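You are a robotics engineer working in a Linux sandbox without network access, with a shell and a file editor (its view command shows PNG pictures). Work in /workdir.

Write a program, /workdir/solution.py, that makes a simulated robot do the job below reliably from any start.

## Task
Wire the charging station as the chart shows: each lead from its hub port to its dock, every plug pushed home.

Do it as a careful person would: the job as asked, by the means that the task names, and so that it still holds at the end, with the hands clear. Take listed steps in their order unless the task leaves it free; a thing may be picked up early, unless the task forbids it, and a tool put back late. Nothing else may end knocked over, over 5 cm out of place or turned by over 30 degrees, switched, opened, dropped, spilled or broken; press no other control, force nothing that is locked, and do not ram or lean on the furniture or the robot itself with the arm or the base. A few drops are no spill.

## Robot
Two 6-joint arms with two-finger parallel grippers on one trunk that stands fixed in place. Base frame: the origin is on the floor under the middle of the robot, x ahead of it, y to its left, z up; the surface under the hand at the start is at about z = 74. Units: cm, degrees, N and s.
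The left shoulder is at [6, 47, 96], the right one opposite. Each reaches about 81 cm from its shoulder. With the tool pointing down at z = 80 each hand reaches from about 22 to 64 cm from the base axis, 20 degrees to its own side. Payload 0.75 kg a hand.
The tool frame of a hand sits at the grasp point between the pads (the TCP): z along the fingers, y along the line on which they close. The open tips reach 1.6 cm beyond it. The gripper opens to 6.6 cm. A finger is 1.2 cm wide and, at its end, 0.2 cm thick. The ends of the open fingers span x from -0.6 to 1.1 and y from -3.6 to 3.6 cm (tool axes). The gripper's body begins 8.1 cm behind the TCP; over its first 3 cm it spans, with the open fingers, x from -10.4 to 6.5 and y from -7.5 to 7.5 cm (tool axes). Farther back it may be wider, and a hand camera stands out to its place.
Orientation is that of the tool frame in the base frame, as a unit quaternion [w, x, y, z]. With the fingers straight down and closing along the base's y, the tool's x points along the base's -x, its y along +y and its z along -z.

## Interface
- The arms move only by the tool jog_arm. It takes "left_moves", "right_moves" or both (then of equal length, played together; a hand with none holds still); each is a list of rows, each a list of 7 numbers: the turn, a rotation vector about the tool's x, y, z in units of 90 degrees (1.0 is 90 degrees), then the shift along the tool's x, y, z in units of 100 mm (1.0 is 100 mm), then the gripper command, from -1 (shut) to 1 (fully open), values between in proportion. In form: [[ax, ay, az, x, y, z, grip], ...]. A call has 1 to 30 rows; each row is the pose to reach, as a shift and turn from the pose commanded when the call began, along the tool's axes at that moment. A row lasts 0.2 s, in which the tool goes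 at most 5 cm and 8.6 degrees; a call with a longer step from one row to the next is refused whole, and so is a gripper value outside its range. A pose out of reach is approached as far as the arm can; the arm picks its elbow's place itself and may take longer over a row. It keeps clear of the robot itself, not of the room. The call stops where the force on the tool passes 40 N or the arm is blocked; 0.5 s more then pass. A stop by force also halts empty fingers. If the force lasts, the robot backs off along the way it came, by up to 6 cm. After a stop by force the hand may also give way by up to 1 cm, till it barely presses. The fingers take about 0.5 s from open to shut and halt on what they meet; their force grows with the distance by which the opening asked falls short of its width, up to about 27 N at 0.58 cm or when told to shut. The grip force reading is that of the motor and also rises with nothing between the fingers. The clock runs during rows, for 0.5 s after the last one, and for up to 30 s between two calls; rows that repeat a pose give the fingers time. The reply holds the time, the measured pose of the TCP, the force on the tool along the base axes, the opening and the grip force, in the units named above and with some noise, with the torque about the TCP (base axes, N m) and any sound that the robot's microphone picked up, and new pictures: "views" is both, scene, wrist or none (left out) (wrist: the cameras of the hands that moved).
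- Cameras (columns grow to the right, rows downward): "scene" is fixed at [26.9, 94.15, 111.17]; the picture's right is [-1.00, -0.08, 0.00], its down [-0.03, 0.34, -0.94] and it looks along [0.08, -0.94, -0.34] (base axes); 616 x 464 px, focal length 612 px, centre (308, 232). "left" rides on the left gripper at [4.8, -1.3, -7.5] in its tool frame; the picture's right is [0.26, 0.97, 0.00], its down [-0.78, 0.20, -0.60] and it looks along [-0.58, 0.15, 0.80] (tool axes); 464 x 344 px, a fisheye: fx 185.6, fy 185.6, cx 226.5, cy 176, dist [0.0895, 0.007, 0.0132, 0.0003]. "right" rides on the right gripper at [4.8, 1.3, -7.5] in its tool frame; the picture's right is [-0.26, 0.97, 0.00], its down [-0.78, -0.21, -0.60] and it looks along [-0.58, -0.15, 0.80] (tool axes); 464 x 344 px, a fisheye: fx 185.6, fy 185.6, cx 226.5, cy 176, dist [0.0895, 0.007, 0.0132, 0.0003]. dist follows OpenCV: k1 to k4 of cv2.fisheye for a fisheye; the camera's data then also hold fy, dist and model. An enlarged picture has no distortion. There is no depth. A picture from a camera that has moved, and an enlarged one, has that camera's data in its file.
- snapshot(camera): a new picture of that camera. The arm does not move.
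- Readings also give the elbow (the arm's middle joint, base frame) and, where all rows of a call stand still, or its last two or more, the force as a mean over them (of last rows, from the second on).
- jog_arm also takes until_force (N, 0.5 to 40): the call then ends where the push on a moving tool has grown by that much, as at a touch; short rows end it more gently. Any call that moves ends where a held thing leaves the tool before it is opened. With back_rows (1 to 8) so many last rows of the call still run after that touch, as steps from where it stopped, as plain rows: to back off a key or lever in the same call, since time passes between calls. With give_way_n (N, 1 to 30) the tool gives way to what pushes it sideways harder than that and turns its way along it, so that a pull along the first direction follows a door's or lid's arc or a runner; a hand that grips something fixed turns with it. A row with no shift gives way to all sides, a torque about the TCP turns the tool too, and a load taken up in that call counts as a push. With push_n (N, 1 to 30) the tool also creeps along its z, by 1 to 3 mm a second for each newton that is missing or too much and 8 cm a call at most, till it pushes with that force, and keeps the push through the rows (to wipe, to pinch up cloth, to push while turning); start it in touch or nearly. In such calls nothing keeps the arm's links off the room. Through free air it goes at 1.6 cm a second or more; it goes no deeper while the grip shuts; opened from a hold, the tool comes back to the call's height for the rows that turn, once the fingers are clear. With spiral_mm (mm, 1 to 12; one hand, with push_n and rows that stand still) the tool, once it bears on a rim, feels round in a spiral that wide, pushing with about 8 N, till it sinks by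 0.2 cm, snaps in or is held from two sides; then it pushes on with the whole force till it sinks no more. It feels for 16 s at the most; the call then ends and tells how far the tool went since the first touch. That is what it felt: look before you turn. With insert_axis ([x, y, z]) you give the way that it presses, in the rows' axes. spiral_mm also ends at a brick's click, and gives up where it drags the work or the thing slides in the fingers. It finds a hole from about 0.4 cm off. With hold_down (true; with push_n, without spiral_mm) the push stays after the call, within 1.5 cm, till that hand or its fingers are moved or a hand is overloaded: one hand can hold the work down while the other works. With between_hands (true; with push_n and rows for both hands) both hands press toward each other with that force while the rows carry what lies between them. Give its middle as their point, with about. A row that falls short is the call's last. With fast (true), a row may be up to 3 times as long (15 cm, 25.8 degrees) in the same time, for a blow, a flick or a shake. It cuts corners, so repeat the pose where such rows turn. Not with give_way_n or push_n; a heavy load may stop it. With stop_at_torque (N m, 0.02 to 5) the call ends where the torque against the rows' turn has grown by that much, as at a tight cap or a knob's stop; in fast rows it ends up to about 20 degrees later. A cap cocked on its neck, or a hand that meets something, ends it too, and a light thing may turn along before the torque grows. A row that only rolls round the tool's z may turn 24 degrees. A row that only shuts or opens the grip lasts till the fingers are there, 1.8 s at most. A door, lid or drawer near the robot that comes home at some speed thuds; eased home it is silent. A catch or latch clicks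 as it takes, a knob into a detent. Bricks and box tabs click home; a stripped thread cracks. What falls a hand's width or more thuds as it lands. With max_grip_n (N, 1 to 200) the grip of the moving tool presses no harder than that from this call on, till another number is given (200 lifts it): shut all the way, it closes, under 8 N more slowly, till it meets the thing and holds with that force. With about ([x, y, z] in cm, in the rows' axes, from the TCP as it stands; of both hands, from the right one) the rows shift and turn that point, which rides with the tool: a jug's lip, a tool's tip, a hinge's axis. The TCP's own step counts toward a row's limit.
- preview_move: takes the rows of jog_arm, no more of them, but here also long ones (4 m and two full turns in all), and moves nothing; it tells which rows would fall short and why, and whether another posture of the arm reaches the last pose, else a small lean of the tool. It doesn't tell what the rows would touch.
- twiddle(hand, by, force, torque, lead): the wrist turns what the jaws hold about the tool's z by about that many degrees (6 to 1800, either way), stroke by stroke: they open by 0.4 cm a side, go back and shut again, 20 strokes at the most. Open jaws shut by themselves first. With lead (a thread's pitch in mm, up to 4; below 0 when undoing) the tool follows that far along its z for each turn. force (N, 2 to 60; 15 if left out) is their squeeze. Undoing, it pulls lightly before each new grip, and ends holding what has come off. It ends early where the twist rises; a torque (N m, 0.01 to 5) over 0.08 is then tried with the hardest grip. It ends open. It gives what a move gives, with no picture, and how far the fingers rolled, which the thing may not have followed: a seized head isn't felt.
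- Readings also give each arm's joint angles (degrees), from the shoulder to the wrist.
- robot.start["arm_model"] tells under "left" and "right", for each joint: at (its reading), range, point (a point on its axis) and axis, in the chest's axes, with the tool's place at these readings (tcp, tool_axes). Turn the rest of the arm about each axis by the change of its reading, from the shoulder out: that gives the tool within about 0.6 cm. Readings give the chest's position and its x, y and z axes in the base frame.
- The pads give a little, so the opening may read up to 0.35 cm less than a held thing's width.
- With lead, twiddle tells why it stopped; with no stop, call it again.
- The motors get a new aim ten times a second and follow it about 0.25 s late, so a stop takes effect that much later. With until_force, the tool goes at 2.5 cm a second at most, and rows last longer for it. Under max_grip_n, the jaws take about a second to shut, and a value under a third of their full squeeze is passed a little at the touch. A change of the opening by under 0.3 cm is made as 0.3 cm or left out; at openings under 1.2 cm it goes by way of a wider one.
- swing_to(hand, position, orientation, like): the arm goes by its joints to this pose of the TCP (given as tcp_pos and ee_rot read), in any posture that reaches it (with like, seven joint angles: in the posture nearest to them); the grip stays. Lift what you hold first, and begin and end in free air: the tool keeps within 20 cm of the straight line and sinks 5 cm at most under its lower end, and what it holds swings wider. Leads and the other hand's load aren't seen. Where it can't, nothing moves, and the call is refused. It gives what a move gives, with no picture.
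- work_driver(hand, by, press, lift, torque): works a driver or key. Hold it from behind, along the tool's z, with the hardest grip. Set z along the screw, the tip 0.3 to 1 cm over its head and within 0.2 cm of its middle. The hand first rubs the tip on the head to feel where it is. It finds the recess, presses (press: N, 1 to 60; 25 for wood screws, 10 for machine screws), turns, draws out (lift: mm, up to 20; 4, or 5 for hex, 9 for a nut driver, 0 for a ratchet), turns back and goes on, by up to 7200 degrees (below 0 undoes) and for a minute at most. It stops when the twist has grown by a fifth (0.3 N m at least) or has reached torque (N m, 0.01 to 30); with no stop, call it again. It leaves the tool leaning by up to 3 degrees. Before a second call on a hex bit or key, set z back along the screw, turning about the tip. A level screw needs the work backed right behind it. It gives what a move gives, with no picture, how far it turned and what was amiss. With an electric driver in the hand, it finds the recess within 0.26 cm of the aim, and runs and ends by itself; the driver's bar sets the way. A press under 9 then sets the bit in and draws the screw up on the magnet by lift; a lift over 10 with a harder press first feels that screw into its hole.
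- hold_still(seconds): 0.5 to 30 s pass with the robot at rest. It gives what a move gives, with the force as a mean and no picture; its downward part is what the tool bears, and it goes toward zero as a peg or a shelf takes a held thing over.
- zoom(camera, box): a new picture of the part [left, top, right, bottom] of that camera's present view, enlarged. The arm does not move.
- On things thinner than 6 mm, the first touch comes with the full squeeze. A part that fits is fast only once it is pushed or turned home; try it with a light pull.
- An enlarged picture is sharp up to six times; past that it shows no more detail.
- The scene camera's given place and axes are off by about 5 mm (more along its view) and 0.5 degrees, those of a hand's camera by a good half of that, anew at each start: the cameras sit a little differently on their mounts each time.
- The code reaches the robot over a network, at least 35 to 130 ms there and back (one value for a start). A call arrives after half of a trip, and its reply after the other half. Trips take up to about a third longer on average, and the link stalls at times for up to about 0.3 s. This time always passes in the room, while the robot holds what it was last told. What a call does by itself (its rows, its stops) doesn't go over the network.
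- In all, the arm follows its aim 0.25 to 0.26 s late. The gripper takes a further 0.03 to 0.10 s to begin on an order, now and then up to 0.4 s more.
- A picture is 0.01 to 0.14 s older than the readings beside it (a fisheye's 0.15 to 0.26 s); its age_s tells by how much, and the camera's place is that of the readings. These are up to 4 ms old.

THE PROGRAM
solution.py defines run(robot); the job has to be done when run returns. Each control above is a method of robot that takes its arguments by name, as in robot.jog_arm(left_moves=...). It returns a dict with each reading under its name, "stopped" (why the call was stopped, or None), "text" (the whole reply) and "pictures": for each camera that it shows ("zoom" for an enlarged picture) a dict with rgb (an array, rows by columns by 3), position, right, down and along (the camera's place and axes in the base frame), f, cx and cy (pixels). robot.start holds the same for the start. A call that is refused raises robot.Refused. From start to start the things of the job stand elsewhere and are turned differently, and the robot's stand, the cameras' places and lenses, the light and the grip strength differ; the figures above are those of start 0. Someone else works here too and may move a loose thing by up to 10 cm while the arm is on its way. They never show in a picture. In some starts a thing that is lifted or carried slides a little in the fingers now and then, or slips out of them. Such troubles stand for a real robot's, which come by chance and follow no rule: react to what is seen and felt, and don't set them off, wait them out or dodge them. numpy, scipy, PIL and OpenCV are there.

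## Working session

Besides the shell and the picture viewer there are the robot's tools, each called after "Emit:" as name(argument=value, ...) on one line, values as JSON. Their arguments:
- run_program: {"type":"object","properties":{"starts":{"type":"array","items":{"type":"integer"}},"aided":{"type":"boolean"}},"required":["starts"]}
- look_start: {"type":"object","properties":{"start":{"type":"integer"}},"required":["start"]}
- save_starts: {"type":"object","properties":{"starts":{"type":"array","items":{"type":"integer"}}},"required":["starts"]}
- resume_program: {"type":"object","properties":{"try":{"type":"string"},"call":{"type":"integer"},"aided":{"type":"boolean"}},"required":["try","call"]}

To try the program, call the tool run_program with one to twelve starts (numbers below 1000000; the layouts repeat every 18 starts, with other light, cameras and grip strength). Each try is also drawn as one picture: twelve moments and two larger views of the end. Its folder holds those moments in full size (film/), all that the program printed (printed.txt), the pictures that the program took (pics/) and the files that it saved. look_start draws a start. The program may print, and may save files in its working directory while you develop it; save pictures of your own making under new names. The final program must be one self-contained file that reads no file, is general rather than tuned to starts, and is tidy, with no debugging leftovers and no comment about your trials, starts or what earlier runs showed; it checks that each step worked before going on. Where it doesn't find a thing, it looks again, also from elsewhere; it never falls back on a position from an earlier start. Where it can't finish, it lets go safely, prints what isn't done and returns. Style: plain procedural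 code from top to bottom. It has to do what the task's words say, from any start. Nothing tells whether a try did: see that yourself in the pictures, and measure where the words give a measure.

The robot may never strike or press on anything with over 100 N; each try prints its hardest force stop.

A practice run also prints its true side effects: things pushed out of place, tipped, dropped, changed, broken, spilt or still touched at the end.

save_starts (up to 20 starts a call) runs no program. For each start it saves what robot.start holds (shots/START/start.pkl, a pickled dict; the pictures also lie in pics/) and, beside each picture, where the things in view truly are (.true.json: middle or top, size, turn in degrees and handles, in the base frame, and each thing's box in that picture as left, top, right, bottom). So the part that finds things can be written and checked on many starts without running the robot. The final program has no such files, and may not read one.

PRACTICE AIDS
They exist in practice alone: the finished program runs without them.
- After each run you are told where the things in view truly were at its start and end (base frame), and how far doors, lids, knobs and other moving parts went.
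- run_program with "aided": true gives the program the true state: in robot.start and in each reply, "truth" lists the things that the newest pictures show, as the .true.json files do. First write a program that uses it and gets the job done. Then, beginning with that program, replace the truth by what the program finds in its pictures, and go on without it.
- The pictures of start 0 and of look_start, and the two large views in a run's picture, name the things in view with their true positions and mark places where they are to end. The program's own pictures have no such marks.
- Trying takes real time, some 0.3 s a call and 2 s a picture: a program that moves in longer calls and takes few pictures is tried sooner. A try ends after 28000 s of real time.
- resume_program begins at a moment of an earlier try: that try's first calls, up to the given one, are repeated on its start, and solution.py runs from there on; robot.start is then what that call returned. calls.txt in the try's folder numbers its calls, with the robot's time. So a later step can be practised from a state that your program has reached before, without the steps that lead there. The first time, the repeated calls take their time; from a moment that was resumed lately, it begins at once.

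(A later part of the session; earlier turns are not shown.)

```bash
cd /workdir && cat src/p3.py src/p4.py
```

```text
# ---------------------------------------------------------------- plugs

def plug_pattern(pic, middle, zoom, kind, heading):
    """A plug's shape as the camera sees it, in weights that sum to 1 over the plug and to -1 over a rim round it."""
    def drawn(points):
        pixels = project(pic, middle + np.array(points) @ turn('z', heading).T) - project(pic, middle)
        return np.round(16 * (40 + zoom * pixels)).astype(np.int32)

    shape = np.zeros((81, 81), np.uint8)
    corners = np.array(list(product((-0.5, 0.5), repeat=3))) * (np.array(BODY[kind]) - 0.3)
    cv2.fillConvexPoly(shape, cv2.convexHull(drawn(corners)), 1, shift=4)
    cv2.line(shape, *drawn([(-1.4, 0, 0), (-2.9, 0, 0)]), 1, 4, shift=4)
    rim = cv2.dilate(shape, cv2.getStructuringElement(cv2.MORPH_ELLIPSE, (11, 11))) - cv2.dilate(shape, np.ones((3, 3)))
    cv2.line(rim, *drawn([(-2.0, 0, 0), (-3.5, 0, 0)]), 0, 9, shift=4)
    return (shape / shape.sum() - rim / rim.sum()).astype(np.float32)


def match_plug(pic, colour, middle, kinds):
    """The plug that best explains a patch of colour: its rough pose, and how well each kind matches there."""
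    centre, zoom = project(pic, middle), 10 * np.linalg.norm(middle - pic.at) / pic.f
    grid = centre + np.stack(np.meshgrid(np.arange(-55, 56), np.arange(-55, 56)), -1) / zoom
    patch = sample(pic.strength[colour], grid)
    unknown = sample(np.any([*pic.lead.values(), *pic.finger.values()], 0) & ~pic.lead[colour], grid, 1)
    patch = np.maximum(np.clip(1.5 * patch / patch[50:61, 50:61].max() - 0.25, 0, 1), 0.4 * unknown)
    headings = np.arange(-180, 180, 6)
    scores = np.array([[cv2.matchTemplate(patch, plug_pattern(pic, middle, zoom, kind, heading), cv2.TM_CCORR)
                        for heading in headings] for kind in kinds])
    _, k, row, column = np.unravel_index(scores.argmax(), scores.shape)
    ray, R = rays(pic, centre + np.array([column - 15, row - 15]) / zoom), turn('z', headings[k])
    middle = pic.at + ray * (middle[2] - pic.at[2]) / ray[2]
    return SimpleNamespace(p=middle + 1.4 * R[:, 0], R=R, middle=middle, match=dict(zip(kinds, scores.max((1, 2, 3)))),
                           score=scores.max(), distance=np.linalg.norm(middle - pic.at))


def distinct(spots, apart):
    """The best of each group of spots that lie together, best first."""
    kept = []
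    for spot in sorted(spots, key=lambda spot: 0.003 * spot.distance - spot.score):
        if all(np.linalg.norm(spot.middle - other.middle) > apart for other in kept):
            kept.append(spot)
    return kept


def spot_plugs(pic, job, low, high, level):
    """What looks like a plug of the job's lead, between two corners of a level plane."""
    x, y = np.meshgrid(np.arange(low[0], high[0], 0.1), np.arange(low[1], high[1], 0.1))
    plane = np.stack([x, y, np.full_like(x, level)], -1)
    top = (sample(pic.lead[job.colour], project(pic, plane)) > 0.5).astype(np.uint8)
    thickness = 0.2 * cv2.distanceTransform(cv2.morphologyEx(top, cv2.MORPH_CLOSE, np.ones((3, 3))), cv2.DIST_L2, 5)
    spots = []
    while thickness.max() > 0.8 and len(spots) < 8:
        thickest = plane[np.unravel_index(thickness.argmax(), thickness.shape)]
        spots.append(match_plug(pic, job.colour, thickest, (job.kind, job.mate.kind)))
        for done, radius in ((thickest, 1.2), (spots[-1].middle, 2.5)):
            thickness[np.linalg.norm(plane - done, axis=2) < radius] = 0
    return distinct([spot for spot in spots if spot.score > 0.55], 2.0)


def lead_outline(pic, colour, ignore):
    """Points on the outline of a lead, to a fraction of a pixel, except where other things hide it."""
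    mask = cv2.morphologyEx(pic.lead[colour].astype(np.uint8), cv2.MORPH_CLOSE, np.ones((3, 3)))
    contours = [c[:, 0] for c in cv2.findContours(mask, cv2.RETR_LIST, cv2.CHAIN_APPROX_NONE)[0] if len(c) > 40]
    others = np.any([pic.lead[c] for c in HUE if c != colour], 0).astype(np.uint8)
    others = cv2.dilate(cv2.morphologyEx(others, cv2.MORPH_OPEN, np.ones((5, 5))) | ignore, np.ones((7, 7)))
    points = np.vstack(contours + [np.zeros((1, 2), int)])[::2]
    points = points[(points.min(1) > 5) & (points.max(1) < len(mask) - 6) & (others[points[:, 1], points[:, 0]] == 0)]
    gy, gx = np.gradient(gaussian_filter(mask.astype(np.float32), 2.0))
    outward = -unit(np.stack([gx, gy], -1)[points[:, 1], points[:, 0]])
    offsets = np.arange(-4, 4.01, 0.25)
    across = points[:, None] + offsets[:, None] * outward[:, None]
    tint = map_coordinates(gaussian_filter(pic.rgb @ TINT[colour], 0.7), [across[..., 1], across[..., 0]], order=1)
    drop = tint[:, :-4] - tint[:, 4:]
    weight = np.maximum(drop - 0.6 * drop.max(1, keepdims=True), 0) + 1e-9
    return points + outward * (weight @ offsets[2:-2] / weight.sum(1))[:, None]


def ray_gaps(eye, directions, starts, ends):
    """How near each ray comes to each line segment, and how far along the segment that is."""
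    a, e = starts - eye, ends - starts
    ad, ed = directions @ a.T, directions @ e.T
    ee, ae, aa = (e * e).sum(1) - ed * ed, (a * e).sum(1) - ad * ed, (a * a).sum(1) - ad * ad
    t = np.clip(-ae / (ee + 1e-12), 0, 1)
    return np.sqrt(np.maximum(aa + 2 * t * ae + t * t * ee, 0)), t


def outline_misfit(eye, directions, shape):
    """By how much rays pass a plug, a rounded block with a cone behind it, and which of them go to its cable."""
    length, width, height = BODY[shape]
    rounding = 0.2
    low, high = np.array([-length, -width / 2, -height / 2]) + rounding, np.array([0, width / 2, height / 2]) - rounding
    corners = np.array([[high[k] if i >> k & 1 else low[k] for k in range(3)] for i in range(8)])
    first, second = np.array([(i, i | bit) for i in range(8) for bit in (1, 2, 4) if not i & bit]).T
    gap = ray_gaps(eye, directions, corners[first], corners[second])[0].min(1)
    t0, t1 = (low - eye) / directions, (high - eye) / directions
    through = np.minimum(t0, t1).max(1) < np.maximum(t0, t1).min(1)
    body = np.where(through, -gap, gap) - rounding
    gap, t = (v[:, 0] for v in ray_gaps(eye, directions, np.array([[-length, 0, 0]]), np.array([[-length - 1, 0, 0]])))
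    cone = gap - (0.38 - 0.11 * t)
    return np.minimum(body, cone), (t > 0.93) & (cone < body)


def fit_plug(pic, colour, shape, p0, R0, doubt, ignore):
    """Fit a plug to its outline, from a guess that is good to about doubt (three turns and three shifts
    in the plug's axes). Gives its pose, the length of outline that fits, and the share of it that does."""
    pixels = lead_outline(pic, colour, ignore)
    directions = rays(pic, pixels)
    near = np.linalg.norm(np.cross(p0 - 1.6 * R0[:, 0] - pic.at, directions), axis=1) < 2.9
    pixels, directions = pixels[near], directions[near]
    if len(pixels) < 20:
        return SimpleNamespace(p=p0, R=R0, shape=shape, length=0.0, share=0.0)

    def pose(x):
        return p0 + R0 @ x[3:], R0 @ from_rotvec(x[:3])

    def misfit(x, used):
        p, R = pose(x)
        return outline_misfit((pic.at - p) @ R, directions[used] @ R, shape)

    x, every = np.zeros(6), slice(None)
    for scale in (0.2, 0.08, 0.04, 0.015):
        gaps, cable = misfit(x, every)
        used = ~cable & (gaps < 0.2 + 2.5 * scale)
        x = least_squares(lambda x: np.r_[0.3 * robust(misfit(x, used)[0] / scale), x / doubt], x, x_scale=doubt, max_nfev=20).x
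    p, R = pose(x)
    gaps, cable = misfit(x, every)
    gaps = np.where(cable, np.inf, np.abs(gaps))
    draw_points(pic, pixels, gaps)  #D
    good = (gaps < 0.025).sum()
    return SimpleNamespace(p=p, R=R, shape=shape, length=2.2 * good * np.linalg.norm(p - pic.at) / pic.f,
                           share=good / max((gaps < 0.6).sum(), 1))


# ---------------------------------------------------------------- reach

def grip_for(kind, pitch, back=1.6):
    """A plug's pose in the tool frame, held that far behind its front with the tips level with its underside."""
    R = tool_axes(pitch)
    above = BODY[kind][2] / 2 - 0.5 * abs(np.sin(np.radians(pitch)))
    return FINGERTIP[2:4].mean(0) + R.T @ [back, 0, above], R.T


def tool_for(p, R, grip):
    axes = R @ grip[1].T
    return p - axes @ grip[0], axes


def room_at(hand, p, R, grip, lean=None):
    """The arm's leeway when it holds a plug at this pose, and just above it."""
    tool, axes = tool_for(p, R, grip)
    axes = axes @ (hand.lean if lean is None else lean).T
    return min(leeway(hand, tool, axes), leeway(hand, tool + 8 * UP, axes))


def best_pitch(room, liked=30, pitches=range(5, 50, 5)):
    """The pitch nearest to the liked one at which room(pitch) is ample, and that room."""
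    return max(((pitch, room(pitch)) for pitch in pitches), key=lambda o: min(o[1], 6) - 0.04 * abs(o[0] - liked))


def rise(hand, height):
    if hand.pos[2] < height - 1:
        p, R = np.r_[hand.pos[:2], height], true_axes(hand)
        go(hand, p, R, step=2.5)


def park(hand):
    """Bring the open hand to its own side, high up, from where it overlooks the leads."""
    if np.linalg.norm(hand.pos - hand.perch) > 3:
        rise(hand, TABLE + 9)
        hand.opening, hand.lean = FULL_GAP, hand.usual_lean
        go(hand, hand.perch, tool_axes(-5))
        anchor(hand)


def make_way(hands, worker):
    for hand in hands:
        if hand is not worker:
            park(hand)


def nearer(hands, y):
    return min(hands, key=lambda hand: abs(hand.shoulder[1] - y))


# ---------------------------------------------------------------- survey of the station

def look_down_on(hand, spot, offset, size):
    """Look at a place on the row from in front and above, or from as near to there as the arm gets."""
    for pull in range(25):
        shift = pull * unit((hand.shoulder - spot) * [1, 1, 0])
        pitch, room = best_pitch(lambda pitch: min(leeway(hand, spot + shift + at, tool_axes(pitch) @ hand.lean.T)
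                                                   for at in (offset, [-3, 0, 0])))
        if room > 1:
            break
    go(hand, spot + shift + offset, tool_axes(pitch), rest=2)
    return close_view(hand, spot + [1.5, 0, 0], size)


def study(hands, hand, box, kinds):
    """Look at a box from near by, and note its place and the hand's lean there. Tells if it is a box."""
    make_way(hands, hand)
    hub = kinds == ['wide']
    for offset in ([-3, 0, 11], [-6, 2 * hand.sign, 12]):
        pic = look_down_on(hand, box.p, offset, 210 if hub else 160)
        fits = [(score, port_clearness(pic, p, R, kind), kind, p, R) for kind in kinds
                for score, p, R in find_boxes(pic, kind, box.p, 3.5, 7 if hub else 3.5, 10 if hub else 4)]
        if fits:
            score, clear, kind, p, R = max(fits, key=lambda fit: fit[0] + 0.05 * min(fit[1], 8))
            fit_edges(pic, box_edges(kind), p, R, (2,)); show(pic, 'study')  #D
            note('study', hand.side, kind, p.round(2), rotvec(R).round(1), round(score, 2), round(clear, 1))  #D
            if score > 0.62 and clear > 3:
                box.kind, box.label = kind, dock_label(pic, p, R)
                box.p = box.at[hand.side] = straighten(hand, p, R, np.eye(3))
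                box.lean[hand.side] = hand.lean
                return True
    return False


def new_box(p):
    return SimpleNamespace(p=np.r_[p[:2], TABLE + PORT_HEIGHT], at={}, lean={})


def find_hub(hands):
    for x, y in [(x, y) for x in (52, 44, 60) for y in (6, -8, 20, -22)]:
        hand, spot = nearer(hands, y), np.array([x, y, TABLE + PORT_HEIGHT])
        make_way(hands, hand)
        pic = look_down_on(hand, spot, [-7, 0, 17], 230)
        fits = find_boxes(pic, 'wide', spot, 10, 13, 8)
        show(pic, 'hub')  #D
        if fits and fits[0][0] > 0.45:
            hub = new_box(fits[0][1])
            if study(hands, hand, hub, ['wide']):
                return hub
    raise Setback('the hub was not found')


def find_docks(hands, hub):
    """Walk along the row on both sides of the hub, and again in other steps while docks are missing."""
    docks = []
    for first_step, stride in ((20, 15), (16, 10)):
        for way in (1, -1):
            y = hub.p[1] + way * first_step
            while abs(y) < 62 and len(docks) < len(HUB_PORTS):
                hand, spot = nearer(hands, y), np.r_[hub.p[0], y, TABLE + PORT_HEIGHT]
                make_way(hands, hand)
                pic = look_down_on(hand, spot, [-5, 0, 15], 190)
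                fits = find_boxes(pic, 'barrel', spot, 5, 9, 8)
                show(pic, 'walk')  #D
                y += way * stride
                for score, p, _ in sorted(fits, key=lambda fit: way * fit[1][1] // 8 - fit[0]):
                    free = abs(p[1] - hub.p[1]) > 12 and all(abs(p[1] - dock.p[1]) > 8 for dock in docks)
                    if score > 0.55 and free:
                        dock = new_box(p)
                        if study(hands, nearer(hands, p[1]), dock, ['slim', 'barrel']):
                            docks.append(dock)
                            y = dock.p[1] + way * stride
    if len(docks) < len(HUB_PORTS):
        raise Setback('not all docks were found')
    return docks


def read_chart(hands, hub, docks):
    """For each lead's colour the number of its hub port, from 0, and its dock."""
    for y, pitch in ((8, 55), (-4, 55), (20, 50), (-18, 50), (6, 65), (6, 42)):
        hand = nearer(hands, y)
        make_way(hands, hand)
        rise(hand, TABLE + 18)
        go(hand, [hub.p[0] - 10, y, TABLE + 30], tool_axes(pitch), rest=2)
        middle = np.array([hub.p[0] + 23, y, TABLE + 13])
        for size in (250, 200):
            pic = close_view(hand, middle, size)
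            bars = chart_bars(pic, hub.p[0])
            rows = chart_rows(pic, bars) if len(bars) == len(HUE) else None
            show(pic, 'chart')  #D
            if rows:
                scores = np.array([[likeness(label, dock.label) for dock in docks] for _, label in rows.values()])
                lines, chosen = linear_sum_assignment(-scores)
                note('chart', [(c, int(rows[c][0]), round(docks[k].p[1])) for c, k in zip(rows, chosen)], scores[lines, chosen].round(2))  #D
                if np.sort(scores[lines, chosen])[1] > 0.72:
                    return {colour: (rows[colour][0], docks[k]) for colour, k in zip(rows, chosen)}
            if bars:
                middle = pic.at + np.mean([right for _, right in bars.values()], 0)
    raise Setback('the chart could not be read')


def plan_jobs(hands, hub, docks, wiring):
    """One job for each plug: where its port is for each hand, and which hands may serve it."""
    boxes = [hub] + docks
    places = np.array([box.p for box in boxes])
    axes = turn('z', -np.degrees(np.arctan(np.polyfit(places[:, 1], places[:, 0], 1)[0])))
    note('row heading', heading_of(axes).round(1))  #D
    jobs = []
    for colour, (number, dock) in sorted(wiring.items(), key=lambda item: item[1][0]):
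        ends = []
        for box, across, name in ((hub, HUB_PORTS[number], f'hub port {number + 1}'), (dock, 0.0, 'its dock')):
            ports = {hand.side: box.at.get(hand.side, box.p) + across * axes[:, 1] for hand in hands}
            leans = {hand.side: box.lean.get(hand.side, hand.usual_lean) for hand in hands}
            levers = {hand.side: abs(ports[hand.side][1] - hand.shoulder[1]) for hand in hands}
            able = [hand for hand in hands if levers[hand.side] <= max(min(levers.values()), 48)]
            edges = box_edges(box.kind) - np.r_[0, across, 0, 0, across, 0, 0, 0, 0, 0]
            ends.append(SimpleNamespace(name=f'the {colour} lead in {name}', colour=colour, kind=box.kind, axes=axes,
                                        edges=edges, port=ports, lean=leans, lever=levers, hands=able, boxes=boxes,
                                        p=box.p + across * axes[:, 1], home=False, user=None, tries=0, spots=[],
                                        relays=None, laid_at=[], picked_at=[], turn=None))
        ends[0].mate, ends[1].mate = ends[1], ends[0]
        jobs += ends
    return jobs
```

```bash
cd /workdir && sed -n 1,380p src/p5.py
```

```text
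# ---------------------------------------------------------------- where a plug can be taken

def axes_to_take(plug):
    """A plug's axes without their roll, and without their tilt unless it clearly stands nose down."""
    tilt = np.degrees(np.arcsin(-plug.R[2, 0]))
    return turn('ZY', [heading_of(plug.R), tilt if tilt > 15 else 0])


def lying_at(plug):
    R = axes_to_take(plug)
    return np.r_[plug.p[:2], TABLE + 0.5 - R[2, 0]], R


def room_at_port(hand, job, grip):
    return room_at(hand, job.port[hand.side], job.axes, grip, job.lean[hand.side])


def direct_route(job, p, R):
    """A hand and pitch that can take a plug from this pose to its port, if there are any."""
    routes = []
    for hand in job.hands:
        def room(pitch):
            grip = grip_for(job.kind, pitch)
            return min(room_at(hand, p, R, grip), room_at_port(hand, job, grip) + 1)

        pitch, spare = best_pitch(room)
        if spare > 2:
            routes.append(SimpleNamespace(hand=hand, pitch=pitch, direct=True, merit=min(spare, 6) - job.lever[hand.side] / 4))
    return max(routes, key=lambda route: route.merit, default=None)


def best_place(hand, job, grip, places, spare):
    """The cheapest of these (cost, place) at which the hand can lay a plug down."""
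    return next(((cost, place) for cost, place in places if room_at(hand, place, job.axes, grip) > spare), None)


def table_route(hands, job, p, R, places):
    """A hand and pitch that can take a plug from this pose to one of these places on the table."""
    routes = []
    for hand, pitch in product(hands, range(-25, 50, 10)):
        grip = grip_for(job.kind, pitch)
        spare = room_at(hand, p, R, grip)
        choice = best_place(hand, job, grip, places, 3) if spare > 0 else None
        if choice:
            merit = min(spare, 6) - 10 * choice[0] - 0.04 * abs(pitch - 25)
            routes.append(SimpleNamespace(hand=hand, pitch=pitch, direct=False, merit=merit))
    return max(routes, key=lambda route: route.merit, default=None)


def clutter(pic, mask, p, R, along, across):
    """The share of a patch, given round a plug's pose, that is covered by a mask."""
    a, b = (v.reshape(1, -1, 1) for v in np.meshgrid(along, across))
    return sample(mask, project(pic, p + a * R[:, 0] + b * R[:, 1])).mean()


def other_leads(pic, colour):
    return np.any([mask for other, mask in pic.lead.items() if other != colour], 0)


def rate_places(views, job, places, start):
    """Add to the cost of each (cost, place) what speaks against laying a plug there: other leads, its lead's
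    other plug, having been laid there before, and the way. Gives them cheapest first."""
    shunned = [spot.p for spot in job.spots if np.linalg.norm(spot.p - start) > 4]
    rated = []
    for cost, place in places:
        if not job.mate.home or np.linalg.norm(place - job.mate.p) < 32:
            pic = min(views, key=lambda pic: np.linalg.norm(pic.at - place))
            others = other_leads(pic, job.colour)
            cost += (8 * clutter(pic, others, place, job.axes, np.arange(-5, 2, 0.25), np.arange(-3, 3.1, 0.25))
                     + 3 * clutter(pic, others, place, job.axes, np.arange(-8, 3, 0.25), np.arange(-5, 5.1, 0.25))
                     + sum(np.exp(-(np.linalg.norm(p - place) / 6) ** 2) for p in shunned)
                     + sum(np.exp(-(np.linalg.norm(p - place) / 3) ** 2) for p in job.laid_at)
                     + job.mate.home * np.exp(-((place[1] - job.mate.p[1]) / 3.5) ** 2))
            rated.append((cost + 0.01 * np.linalg.norm(place - start), place))
    return sorted(rated, key=lambda choice: choice[0])


def table_places(jobs):
    """Places on the table in front of the row, up to a little beyond its ends."""
    ports = np.array([job.p for job in jobs])
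    return [np.array([ports[:, 0].mean() - back, y, TABLE + 0.5]) for back in (6, 9, 12, 15)
            for y in np.arange(ports[:, 1].min() - 15, ports[:, 1].max() + 16, 2.5)]


def in_loop(job, p, margin):
    """Whether the job's lead, once it is in both its ports, would lie on or round this place."""
    low, high = sorted([job.p[1], job.mate.p[1]])
    return low - margin < p[1] < high + margin and p[0] > job.p[0] - 20 - margin


def relay_places(jobs, views, job, plug):
    """Places from which one hand can take the plug to its port, best even if its cable swings it round when it is let go."""
    if job.relays is None:
        swings = [([0, shift, 0], job.axes @ turn('z', angle)) for shift, angle in ((1.5, 45), (1, 25), (-1, -25), (-1.5, -45))]
        job.relays = [(0.35 * sum(not direct_route(job, place + shift, R) for shift, R in swings), place)
                      for place in table_places(jobs) if abs(place[1] - job.p[1]) < 32 and direct_route(job, place, job.axes)]
    return rate_places(views, job, job.relays, plug.p)


def aside_places(jobs, views, job, plug):
    """Places outside the loops of the leads that are laid before this one."""
    earlier = [other for other in jobs if other.turn < job.turn]
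    return rate_places(views, job, [(0, place) for place in table_places(jobs)
                                    if not any(in_loop(other, place, 7.5) for other in earlier)], plug.p)


def route_to_port(hands, jobs, views, job, plug):
    """Straight to the port if one hand can do that, or else to a place from where one can."""
    route = None if plug.on_edge else direct_route(job, *lying_at(plug))
    return route or table_route(hands, job, *lying_at(plug), relay_places(jobs, views, job, plug))


def route_aside(hands, jobs, views, job, plug):
    return table_route(hands, job, *lying_at(plug), aside_places(jobs, views, job, plug))


# ---------------------------------------------------------------- finding plugs

def leads_of(jobs):
    """The jobs in pairs: the hub end and the dock end of each lead."""
    return [(job, job.mate) for job in jobs if job.kind == 'wide']


def note_plugs(jobs, views):
    """Give each job what looks like the loose plugs of its lead, the likeliest for its own first."""
    for lead in leads_of(jobs):
        seated = [job.p - [1.4, 0, 0] for job in lead if job.home]
        spots = []
        for pic in views if len(seated) < 2 else []:
            low, high = (lead[0].p[0] - 30, pic.at[1] - 38), (lead[0].p[0] + 8, pic.at[1] + 38)
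            spots += [spot for spot in spot_plugs(pic, lead[0], low, high, TABLE + 0.5)
                      if all(np.linalg.norm(np.cross(unit(spot.middle - pic.at), p - pic.at)) > 3 for p in seated)]
        spots = distinct(spots, 3.5)
        for job in lead:
            job.spots = sorted(spots, key=lambda spot: spot.match[job.mate.kind] - spot.match[job.kind] - 2 * min(spot.score, 0.68))
        if spots: note('spots', lead[0].colour, [(g.middle[:2].round().tolist(), round(heading_of(g.R)), [round(float(v), 2) for v in g.match.values()]) for g in lead[0].spots])  #D
    for pic in views: show(pic, 'leads')  #D


def identify(pic, wanted, near, radius):
    """The plug of a wanted job that lies within radius of near; its outline tells which it is.
    Most plugs lie flat, but one may lie on its edge or stand nose down."""
    job, doubt = wanted[0], np.array([6, 8, 15, 1, 1, 0.8])
    found = []
    for spot in spot_plugs(pic, job, near - radius, near + radius, near[2])[:3]:
        fits = []
        for on_edge, tilt in ((False, 0), (True, 0), (False, 25), (False, 50)):
            if all(fit.share < 0.8 for fit in fits):
                R = spot.R @ turn('y', tilt)
                p = spot.middle + unit(pic.at - spot.middle) * tilt / 25 + 1.4 * R[:, 0]
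                for end in (job, job.mate):
                    shape = end.kind + ' on edge' * on_edge
                    if shape in BODY:
                        fits.append(fit_plug(pic, job.colour, shape, p, R, doubt * (1 + tilt / 25), pic.finger[1] | pic.finger[-1]))
                        fits[-1].job, fits[-1].on_edge = end, on_edge
        note('   fits', round(float(spot.score), 2), [(f.shape, round(f.length, 1), round(f.share, 2)) for f in fits], [(f.p.round(2), Rotation.from_matrix(f.R).as_euler('ZYX', degrees=True).round()) for f in fits if f.length == max(g.length for g in fits)][0])  #D
        best = max(fits, key=lambda fit: fit.length - 1.5 * fit.on_edge)
        redraw(pic, job.colour, best)  #D
        if best.length > 3.5 and any(best.job is end for end in wanted):
            found.append(best)
    return min(found, key=lambda plug: np.linalg.norm(middle_of(plug) - near) - 0.5 * plug.length, default=None)


def middle_of(plug):
    return plug.p - 1.4 * plug.R[:, 0]


def examine(hands, wanted, spot, router):
    """Look at a spot from near by. If a wanted plug lies there, gives it, as seen by the hand
    that is to take it, and its route."""
    plug, looker = SimpleNamespace(p=spot.p, R=spot.R, job=wanted[0], on_edge=False), None
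    for _ in range(3):
        route = router(plug.job, plug)
        if route is None:
            return None
        if route.hand is looker:
            break
        looker = route.hand
        make_way(hands, looker)
        rise(looker, TABLE + 8)
        looker.opening, looker.lean = FULL_GAP, looker.usual_lean
        p, R = lying_at(plug)
        go(looker, *tool_for(p + 8 * UP, R, grip_for(plug.job.kind, route.pitch)), rest=2)
        pic = close_view(looker, p - 1.4 * R[:, 0], 190)
        plug = identify(pic, wanted, p - 1.4 * R[:, 0], 6)
        show(pic, 'plug')  #D
        if plug is None:
            return None
    return plug, route


def find_plug(hands, jobs, job, router):
    """Examine the spots that may be the job's plug; if none is, look over the table from other places."""
    middle = np.mean([other.p for other in jobs], 0)
    for back, y, pitch in ((None, 0, 0), (17, 0, -10), (8, 42, 10), (8, -42, 10), (18, 28, -10), (18, -28, -10), (4, 15, 25), (4, -15, 25)):
        if back:
            hand = nearer(hands, middle[1] + y)
            make_way(hands, hand)
            rise(hand, TABLE + 9)
            go(hand, [middle[0] - back, middle[1] + y, TABLE + 20], tool_axes(pitch), rest=2)
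            note_plugs(jobs, [wide_view(hand)])
        for spot in job.spots[:2]:
            found = examine(hands, [job], spot, router)
            if found:
                return found
    raise Setback('the plug was not found within reach')


# ---------------------------------------------------------------- picking up and putting down

def box_clearance(hand, job, p, R, opening):
    """How far the fingers, opened that wide at this pose, stay from the hub and the docks."""
    points = p + np.vstack([on_finger(FINGER_POINTS, opening, side) for side in (-1, 1)]) @ R.T
    gaps = []
    for box in job.boxes:
        x, y, z = ((points - box.at.get(hand.side, box.p)) @ job.axes).T
        gaps.append(np.max([-x, x - 6.7, np.abs(y) - (9 if box.kind == 'wide' else 4.5), z - 1.8], 0).min())
    return min(gaps)


def hemmed_in(pic, plug):
    """Whether another lead runs close along a plug, or over it."""
    length, width, height = BODY[plug.shape]
    others = other_leads(pic, plug.job.colour)
    beside = max(np.mean([clutter(pic, others, plug.p, plug.R, [along], side * (width / 2 + np.arange(-0.3, 0.7, 0.05))) > 0.1
                          for along in np.arange(-length, 0, 0.2)]) for side in (-1, 1))
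    over = clutter(pic, others, plug.p + 0.3 * UP, plug.R, np.arange(-length - 2.5, -0.3, 0.05), [0])
    note('   hemmed', round(beside, 2), round(over, 2))  #D
    return beside > 0.7 or over > 0.04


def rate_hold(pic, cables, p, R, shape):
    """A hold on a thing at p, with the room on either side chosen so that the fingers meet the least of these cables."""
    _, width, height = BODY[shape]

    def crowding(side, room):
        across = side * np.arange(width / 2 + 0.1, width / 2 + room + 0.45, 0.1)
        met = sum(weight * clutter(pic, cables, p + z * UP, R, np.linspace(-0.9, 0.8, 9), across)
                  for z, weight in ((0.25 - height / 2, 1), (0.25 + height / 2, 0.3)))
        return met * (room + 0.35) - 0.02 * room

    left, right = (min((0.25, 0.45, 0.8), key=partial(crowding, side)) for side in (1, -1))
    return SimpleNamespace(p=p + (left - right) / 2 * R[:, 1], R=R, shape=shape, opening=width + left + right,
                           cost=crowding(1, left) + crowding(-1, right))


def hold_on_body(pic, plug, pitch, backs=(1.1, 1.4, 1.7, 2.0, 2.3)):
    """The best hold on a plug at one of these distances behind its front."""
    length, width, height = BODY[plug.shape]
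    cables = pic.lead[plug.job.colour].astype(np.uint8)
    block = np.array(list(product((0.2, -length - 0.2), (-0.5 * width - 0.15, 0.5 * width + 0.15), (-0.6 * height, 0.6 * height))))
    neck = np.array(list(product([-length - 2], (-0.45, 0.45), (-0.45, 0.45))))
    cv2.fillConvexPoly(cables, cv2.convexHull(project(pic, plug.p + np.vstack([block, neck]) @ plug.R.T).astype(np.int32)), 0)
    cables |= other_leads(pic, plug.job.colour)
    R, holds = axes_to_take(plug), []
    for back in backs:
        hold = rate_hold(pic, cables, plug.p - back * R[:, 0], R, plug.shape)
        hold.back, hold.pitch = back, pitch
        holds.append(hold)
    return min(holds, key=lambda hold: hold.cost + 0.03 * abs(hold.back - 1.7))


def trace_cable(pic, plug):
    """Poses along the cable behind a plug, a centimetre apart."""
    likely = pic.lead[plug.job.colour] + 0.5 * other_leads(pic, plug.job.colour)
    p, R = plug.p - 3.8 * plug.R[:, 0], turn('z', heading_of(plug.R))
    poses = []
    for _ in range(8):
        R = R @ turn('z', max(range(-24, 25, 3), key=lambda bend: clutter(
            pic, likely, p, R @ turn('z', bend), np.arange(-2.5, 0, 0.2), (-0.2, 0, 0.2)) - 0.002 * abs(bend)))
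        p = p - R[:, 0]
        poses.append((p, R))
    return poses


def hold_on_cable(hand, pic, plug, pitch):
    """The best hold on a plug's cable: in reach, clear of the boxes and of other leads, and behind any that lie over it."""
    own, others = pic.lead[plug.job.colour], other_leads(pic, plug.job.colour)
    holds = []
    for back, (p, R) in enumerate(trace_cable(pic, plug), 5):
        seen, covered = (clutter(pic, mask, p, R, np.arange(-0.5, 0.5, 0.1), [0]) for mask in (own, others))
        if covered > 0.25:
            for hold in holds:
                hold.cost += 0.3
        hold = rate_hold(pic, others, np.r_[p[:2], TABLE + 0.25], R, 'cable')
        hold.back = back
        hold.pitch, room = best_pitch(lambda pitch: room_at(hand, hold.p, R, grip_for('cable', pitch, 0)), pitch, range(-25, 50, 5))
        clearance = box_clearance(hand, plug.job, *tool_for(hold.p, R, grip_for('cable', hold.pitch, 0)), hold.opening)
        note('      cable', back, p.round(1), round(heading_of(R)), round(seen, 2), round(covered, 2), round(hold.cost, 2), hold.opening, hold.pitch, round(room, 1), round(clearance, 1))  #D
        mark(pic, p)  #D
        if seen > 0.8 and room > 0 and clearance > 0.7:
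            holds.append(hold)
    if not holds:
        raise Setback('the lead is too hemmed in to be taken')
    return min(holds, key=lambda hold: hold.cost + 0.01 * hold.back)


def look_closely(hand, plug, pitch, back=1.6, height=2.8, size=130):
    """Hover over a lead that far behind its plug's front. Gives the plug as seen from there, and the picture."""
    for _ in range(3):
        p, R = tool_for(plug.p, axes_to_take(plug), grip_for(plug.shape, pitch, back))
        go(hand, p + height * UP, R, step=2.5, rest=2)
        pic = close_view(hand, plug.p - back * plug.R[:, 0], size)
        guess, plug = plug, identify(pic, [plug.job], middle_of(plug), 4)
        show(pic, 'near')  #D
        if plug is None:
            raise Setback('the plug is no longer where it was seen')
        if np.linalg.norm(plug.p - guess.p) < 1.2 and angle_between(plug.R, guess.R) < 15:
            break
    return plug, pic


def close_on(hand, hold):
    """Lower the fingers round a hold and shut them, gently at first. If their gap shows that they have
    caught more or less than that, they open and rise again. Tells whether they hold it."""
    _, width, height = BODY[hold.shape]
    p, R = tool_for(hold.p, hold.R, grip_for(hold.shape, hold.pitch, 0))
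    hand.opening = hold.opening
    go(hand, p + 1.6 * UP, R, step=0.5)
    lower(hand, p, R)
    set_fingers(hand, 0, GENTLE_GRIP)
    note('   grip', hold.shape, hold.back, round(hold.opening - width, 2), round(hold.cost, 2), 'down', (hand.pos - p).round(2), hand.force, 'gap', round(hand.gap - width, 2), hand.squeeze, _LOG['t'])  #D
    if min(width, height) - 0.3 < hand.gap < width + 0.12:
        set_fingers(hand, 0)
        check_hold(hand)
        return True
    set_fingers(hand, hold.opening)
    go(hand, p + 3 * UP, R, step=1)
    return False


def grip_in(plug, hold):
    """The plug's pose in the tool frame that is to be expected of a hold."""
    tilt = np.degrees(np.arcsin(hold.R[2, 0]) - np.arcsin(plug.R[2, 0]))
    p, R = grip_for(plug.shape, hold.pitch, hold.back)
    return p, R if hold.shape == 'cable' else R @ turn('y', tilt)


def take_hold(hand, plug, pitch):
    """Grip a plug by its body if that lies free, and else, or if that has failed here twice, by its cable.
    Gives the plug as last seen, and the hold."""
    job = plug.job
    failures = sum(np.linalg.norm(p - plug.p) < 1.5 for p in job.picked_at)
    job.picked_at.append(plug.p)
    hand.opening = BODY[plug.shape][1] + 2.2
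    clearance = box_clearance(hand, job, *tool_for(*lying_at(plug), grip_for(plug.shape, pitch)), hand.opening)
    note('   clearance', round(clearance, 1), failures)  #D
    if failures % 3 < 2 and clearance > 0.7:
        plug, pic = look_closely(hand, plug, pitch)
        hold = hold_on_body(pic, plug, pitch)
        if not hemmed_in(pic, plug) and close_on(hand, hold):
            return plug, hold
    hand.opening = FULL_GAP
    rise(hand, TABLE + 8)
    hover, _ = best_pitch(lambda pitch: room_at(hand, plug.p + 3 * UP, axes_to_take(plug), grip_for(plug.shape, pitch, 5)),
                          pitch, range(-25, 50, 5))
    plug, pic = look_closely(hand, plug, hover, back=5, height=6, size=230)
    hold = hold_on_cable(hand, pic, plug, pitch)
    mark(pic, hold.p, 9); show(pic, 'near')  #D
    hand.opening = hold.opening
    go(hand, *tool_for(hold.p + 4 * UP, hold.R, grip_for('cable', hold.pitch, 0)), step=2)
    if not close_on(hand, hold):
        raise Setback('the cable did not come between the fingers by itself')
    return plug, hold


def check_hold(hand):
    if hand.squeeze < 8 or hand.gap < 0.15:
        raise Setback('the plug is not in the fingers')


def pitch_of(grip):
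    return np.degrees(np.arctan2(grip[1][2, 0], -grip[1][0, 0]))


def measure_grip(hand, job, grip, pic):
    """Where the plug sits in the fingers. The pads fix its side position and two of its turns."""
    R = true_axes(hand)
    fits = []
    for slide, tilt in ((0, 0), (0.5, 0), (-0.5, 0), (0, 15), (0, -15)):
```

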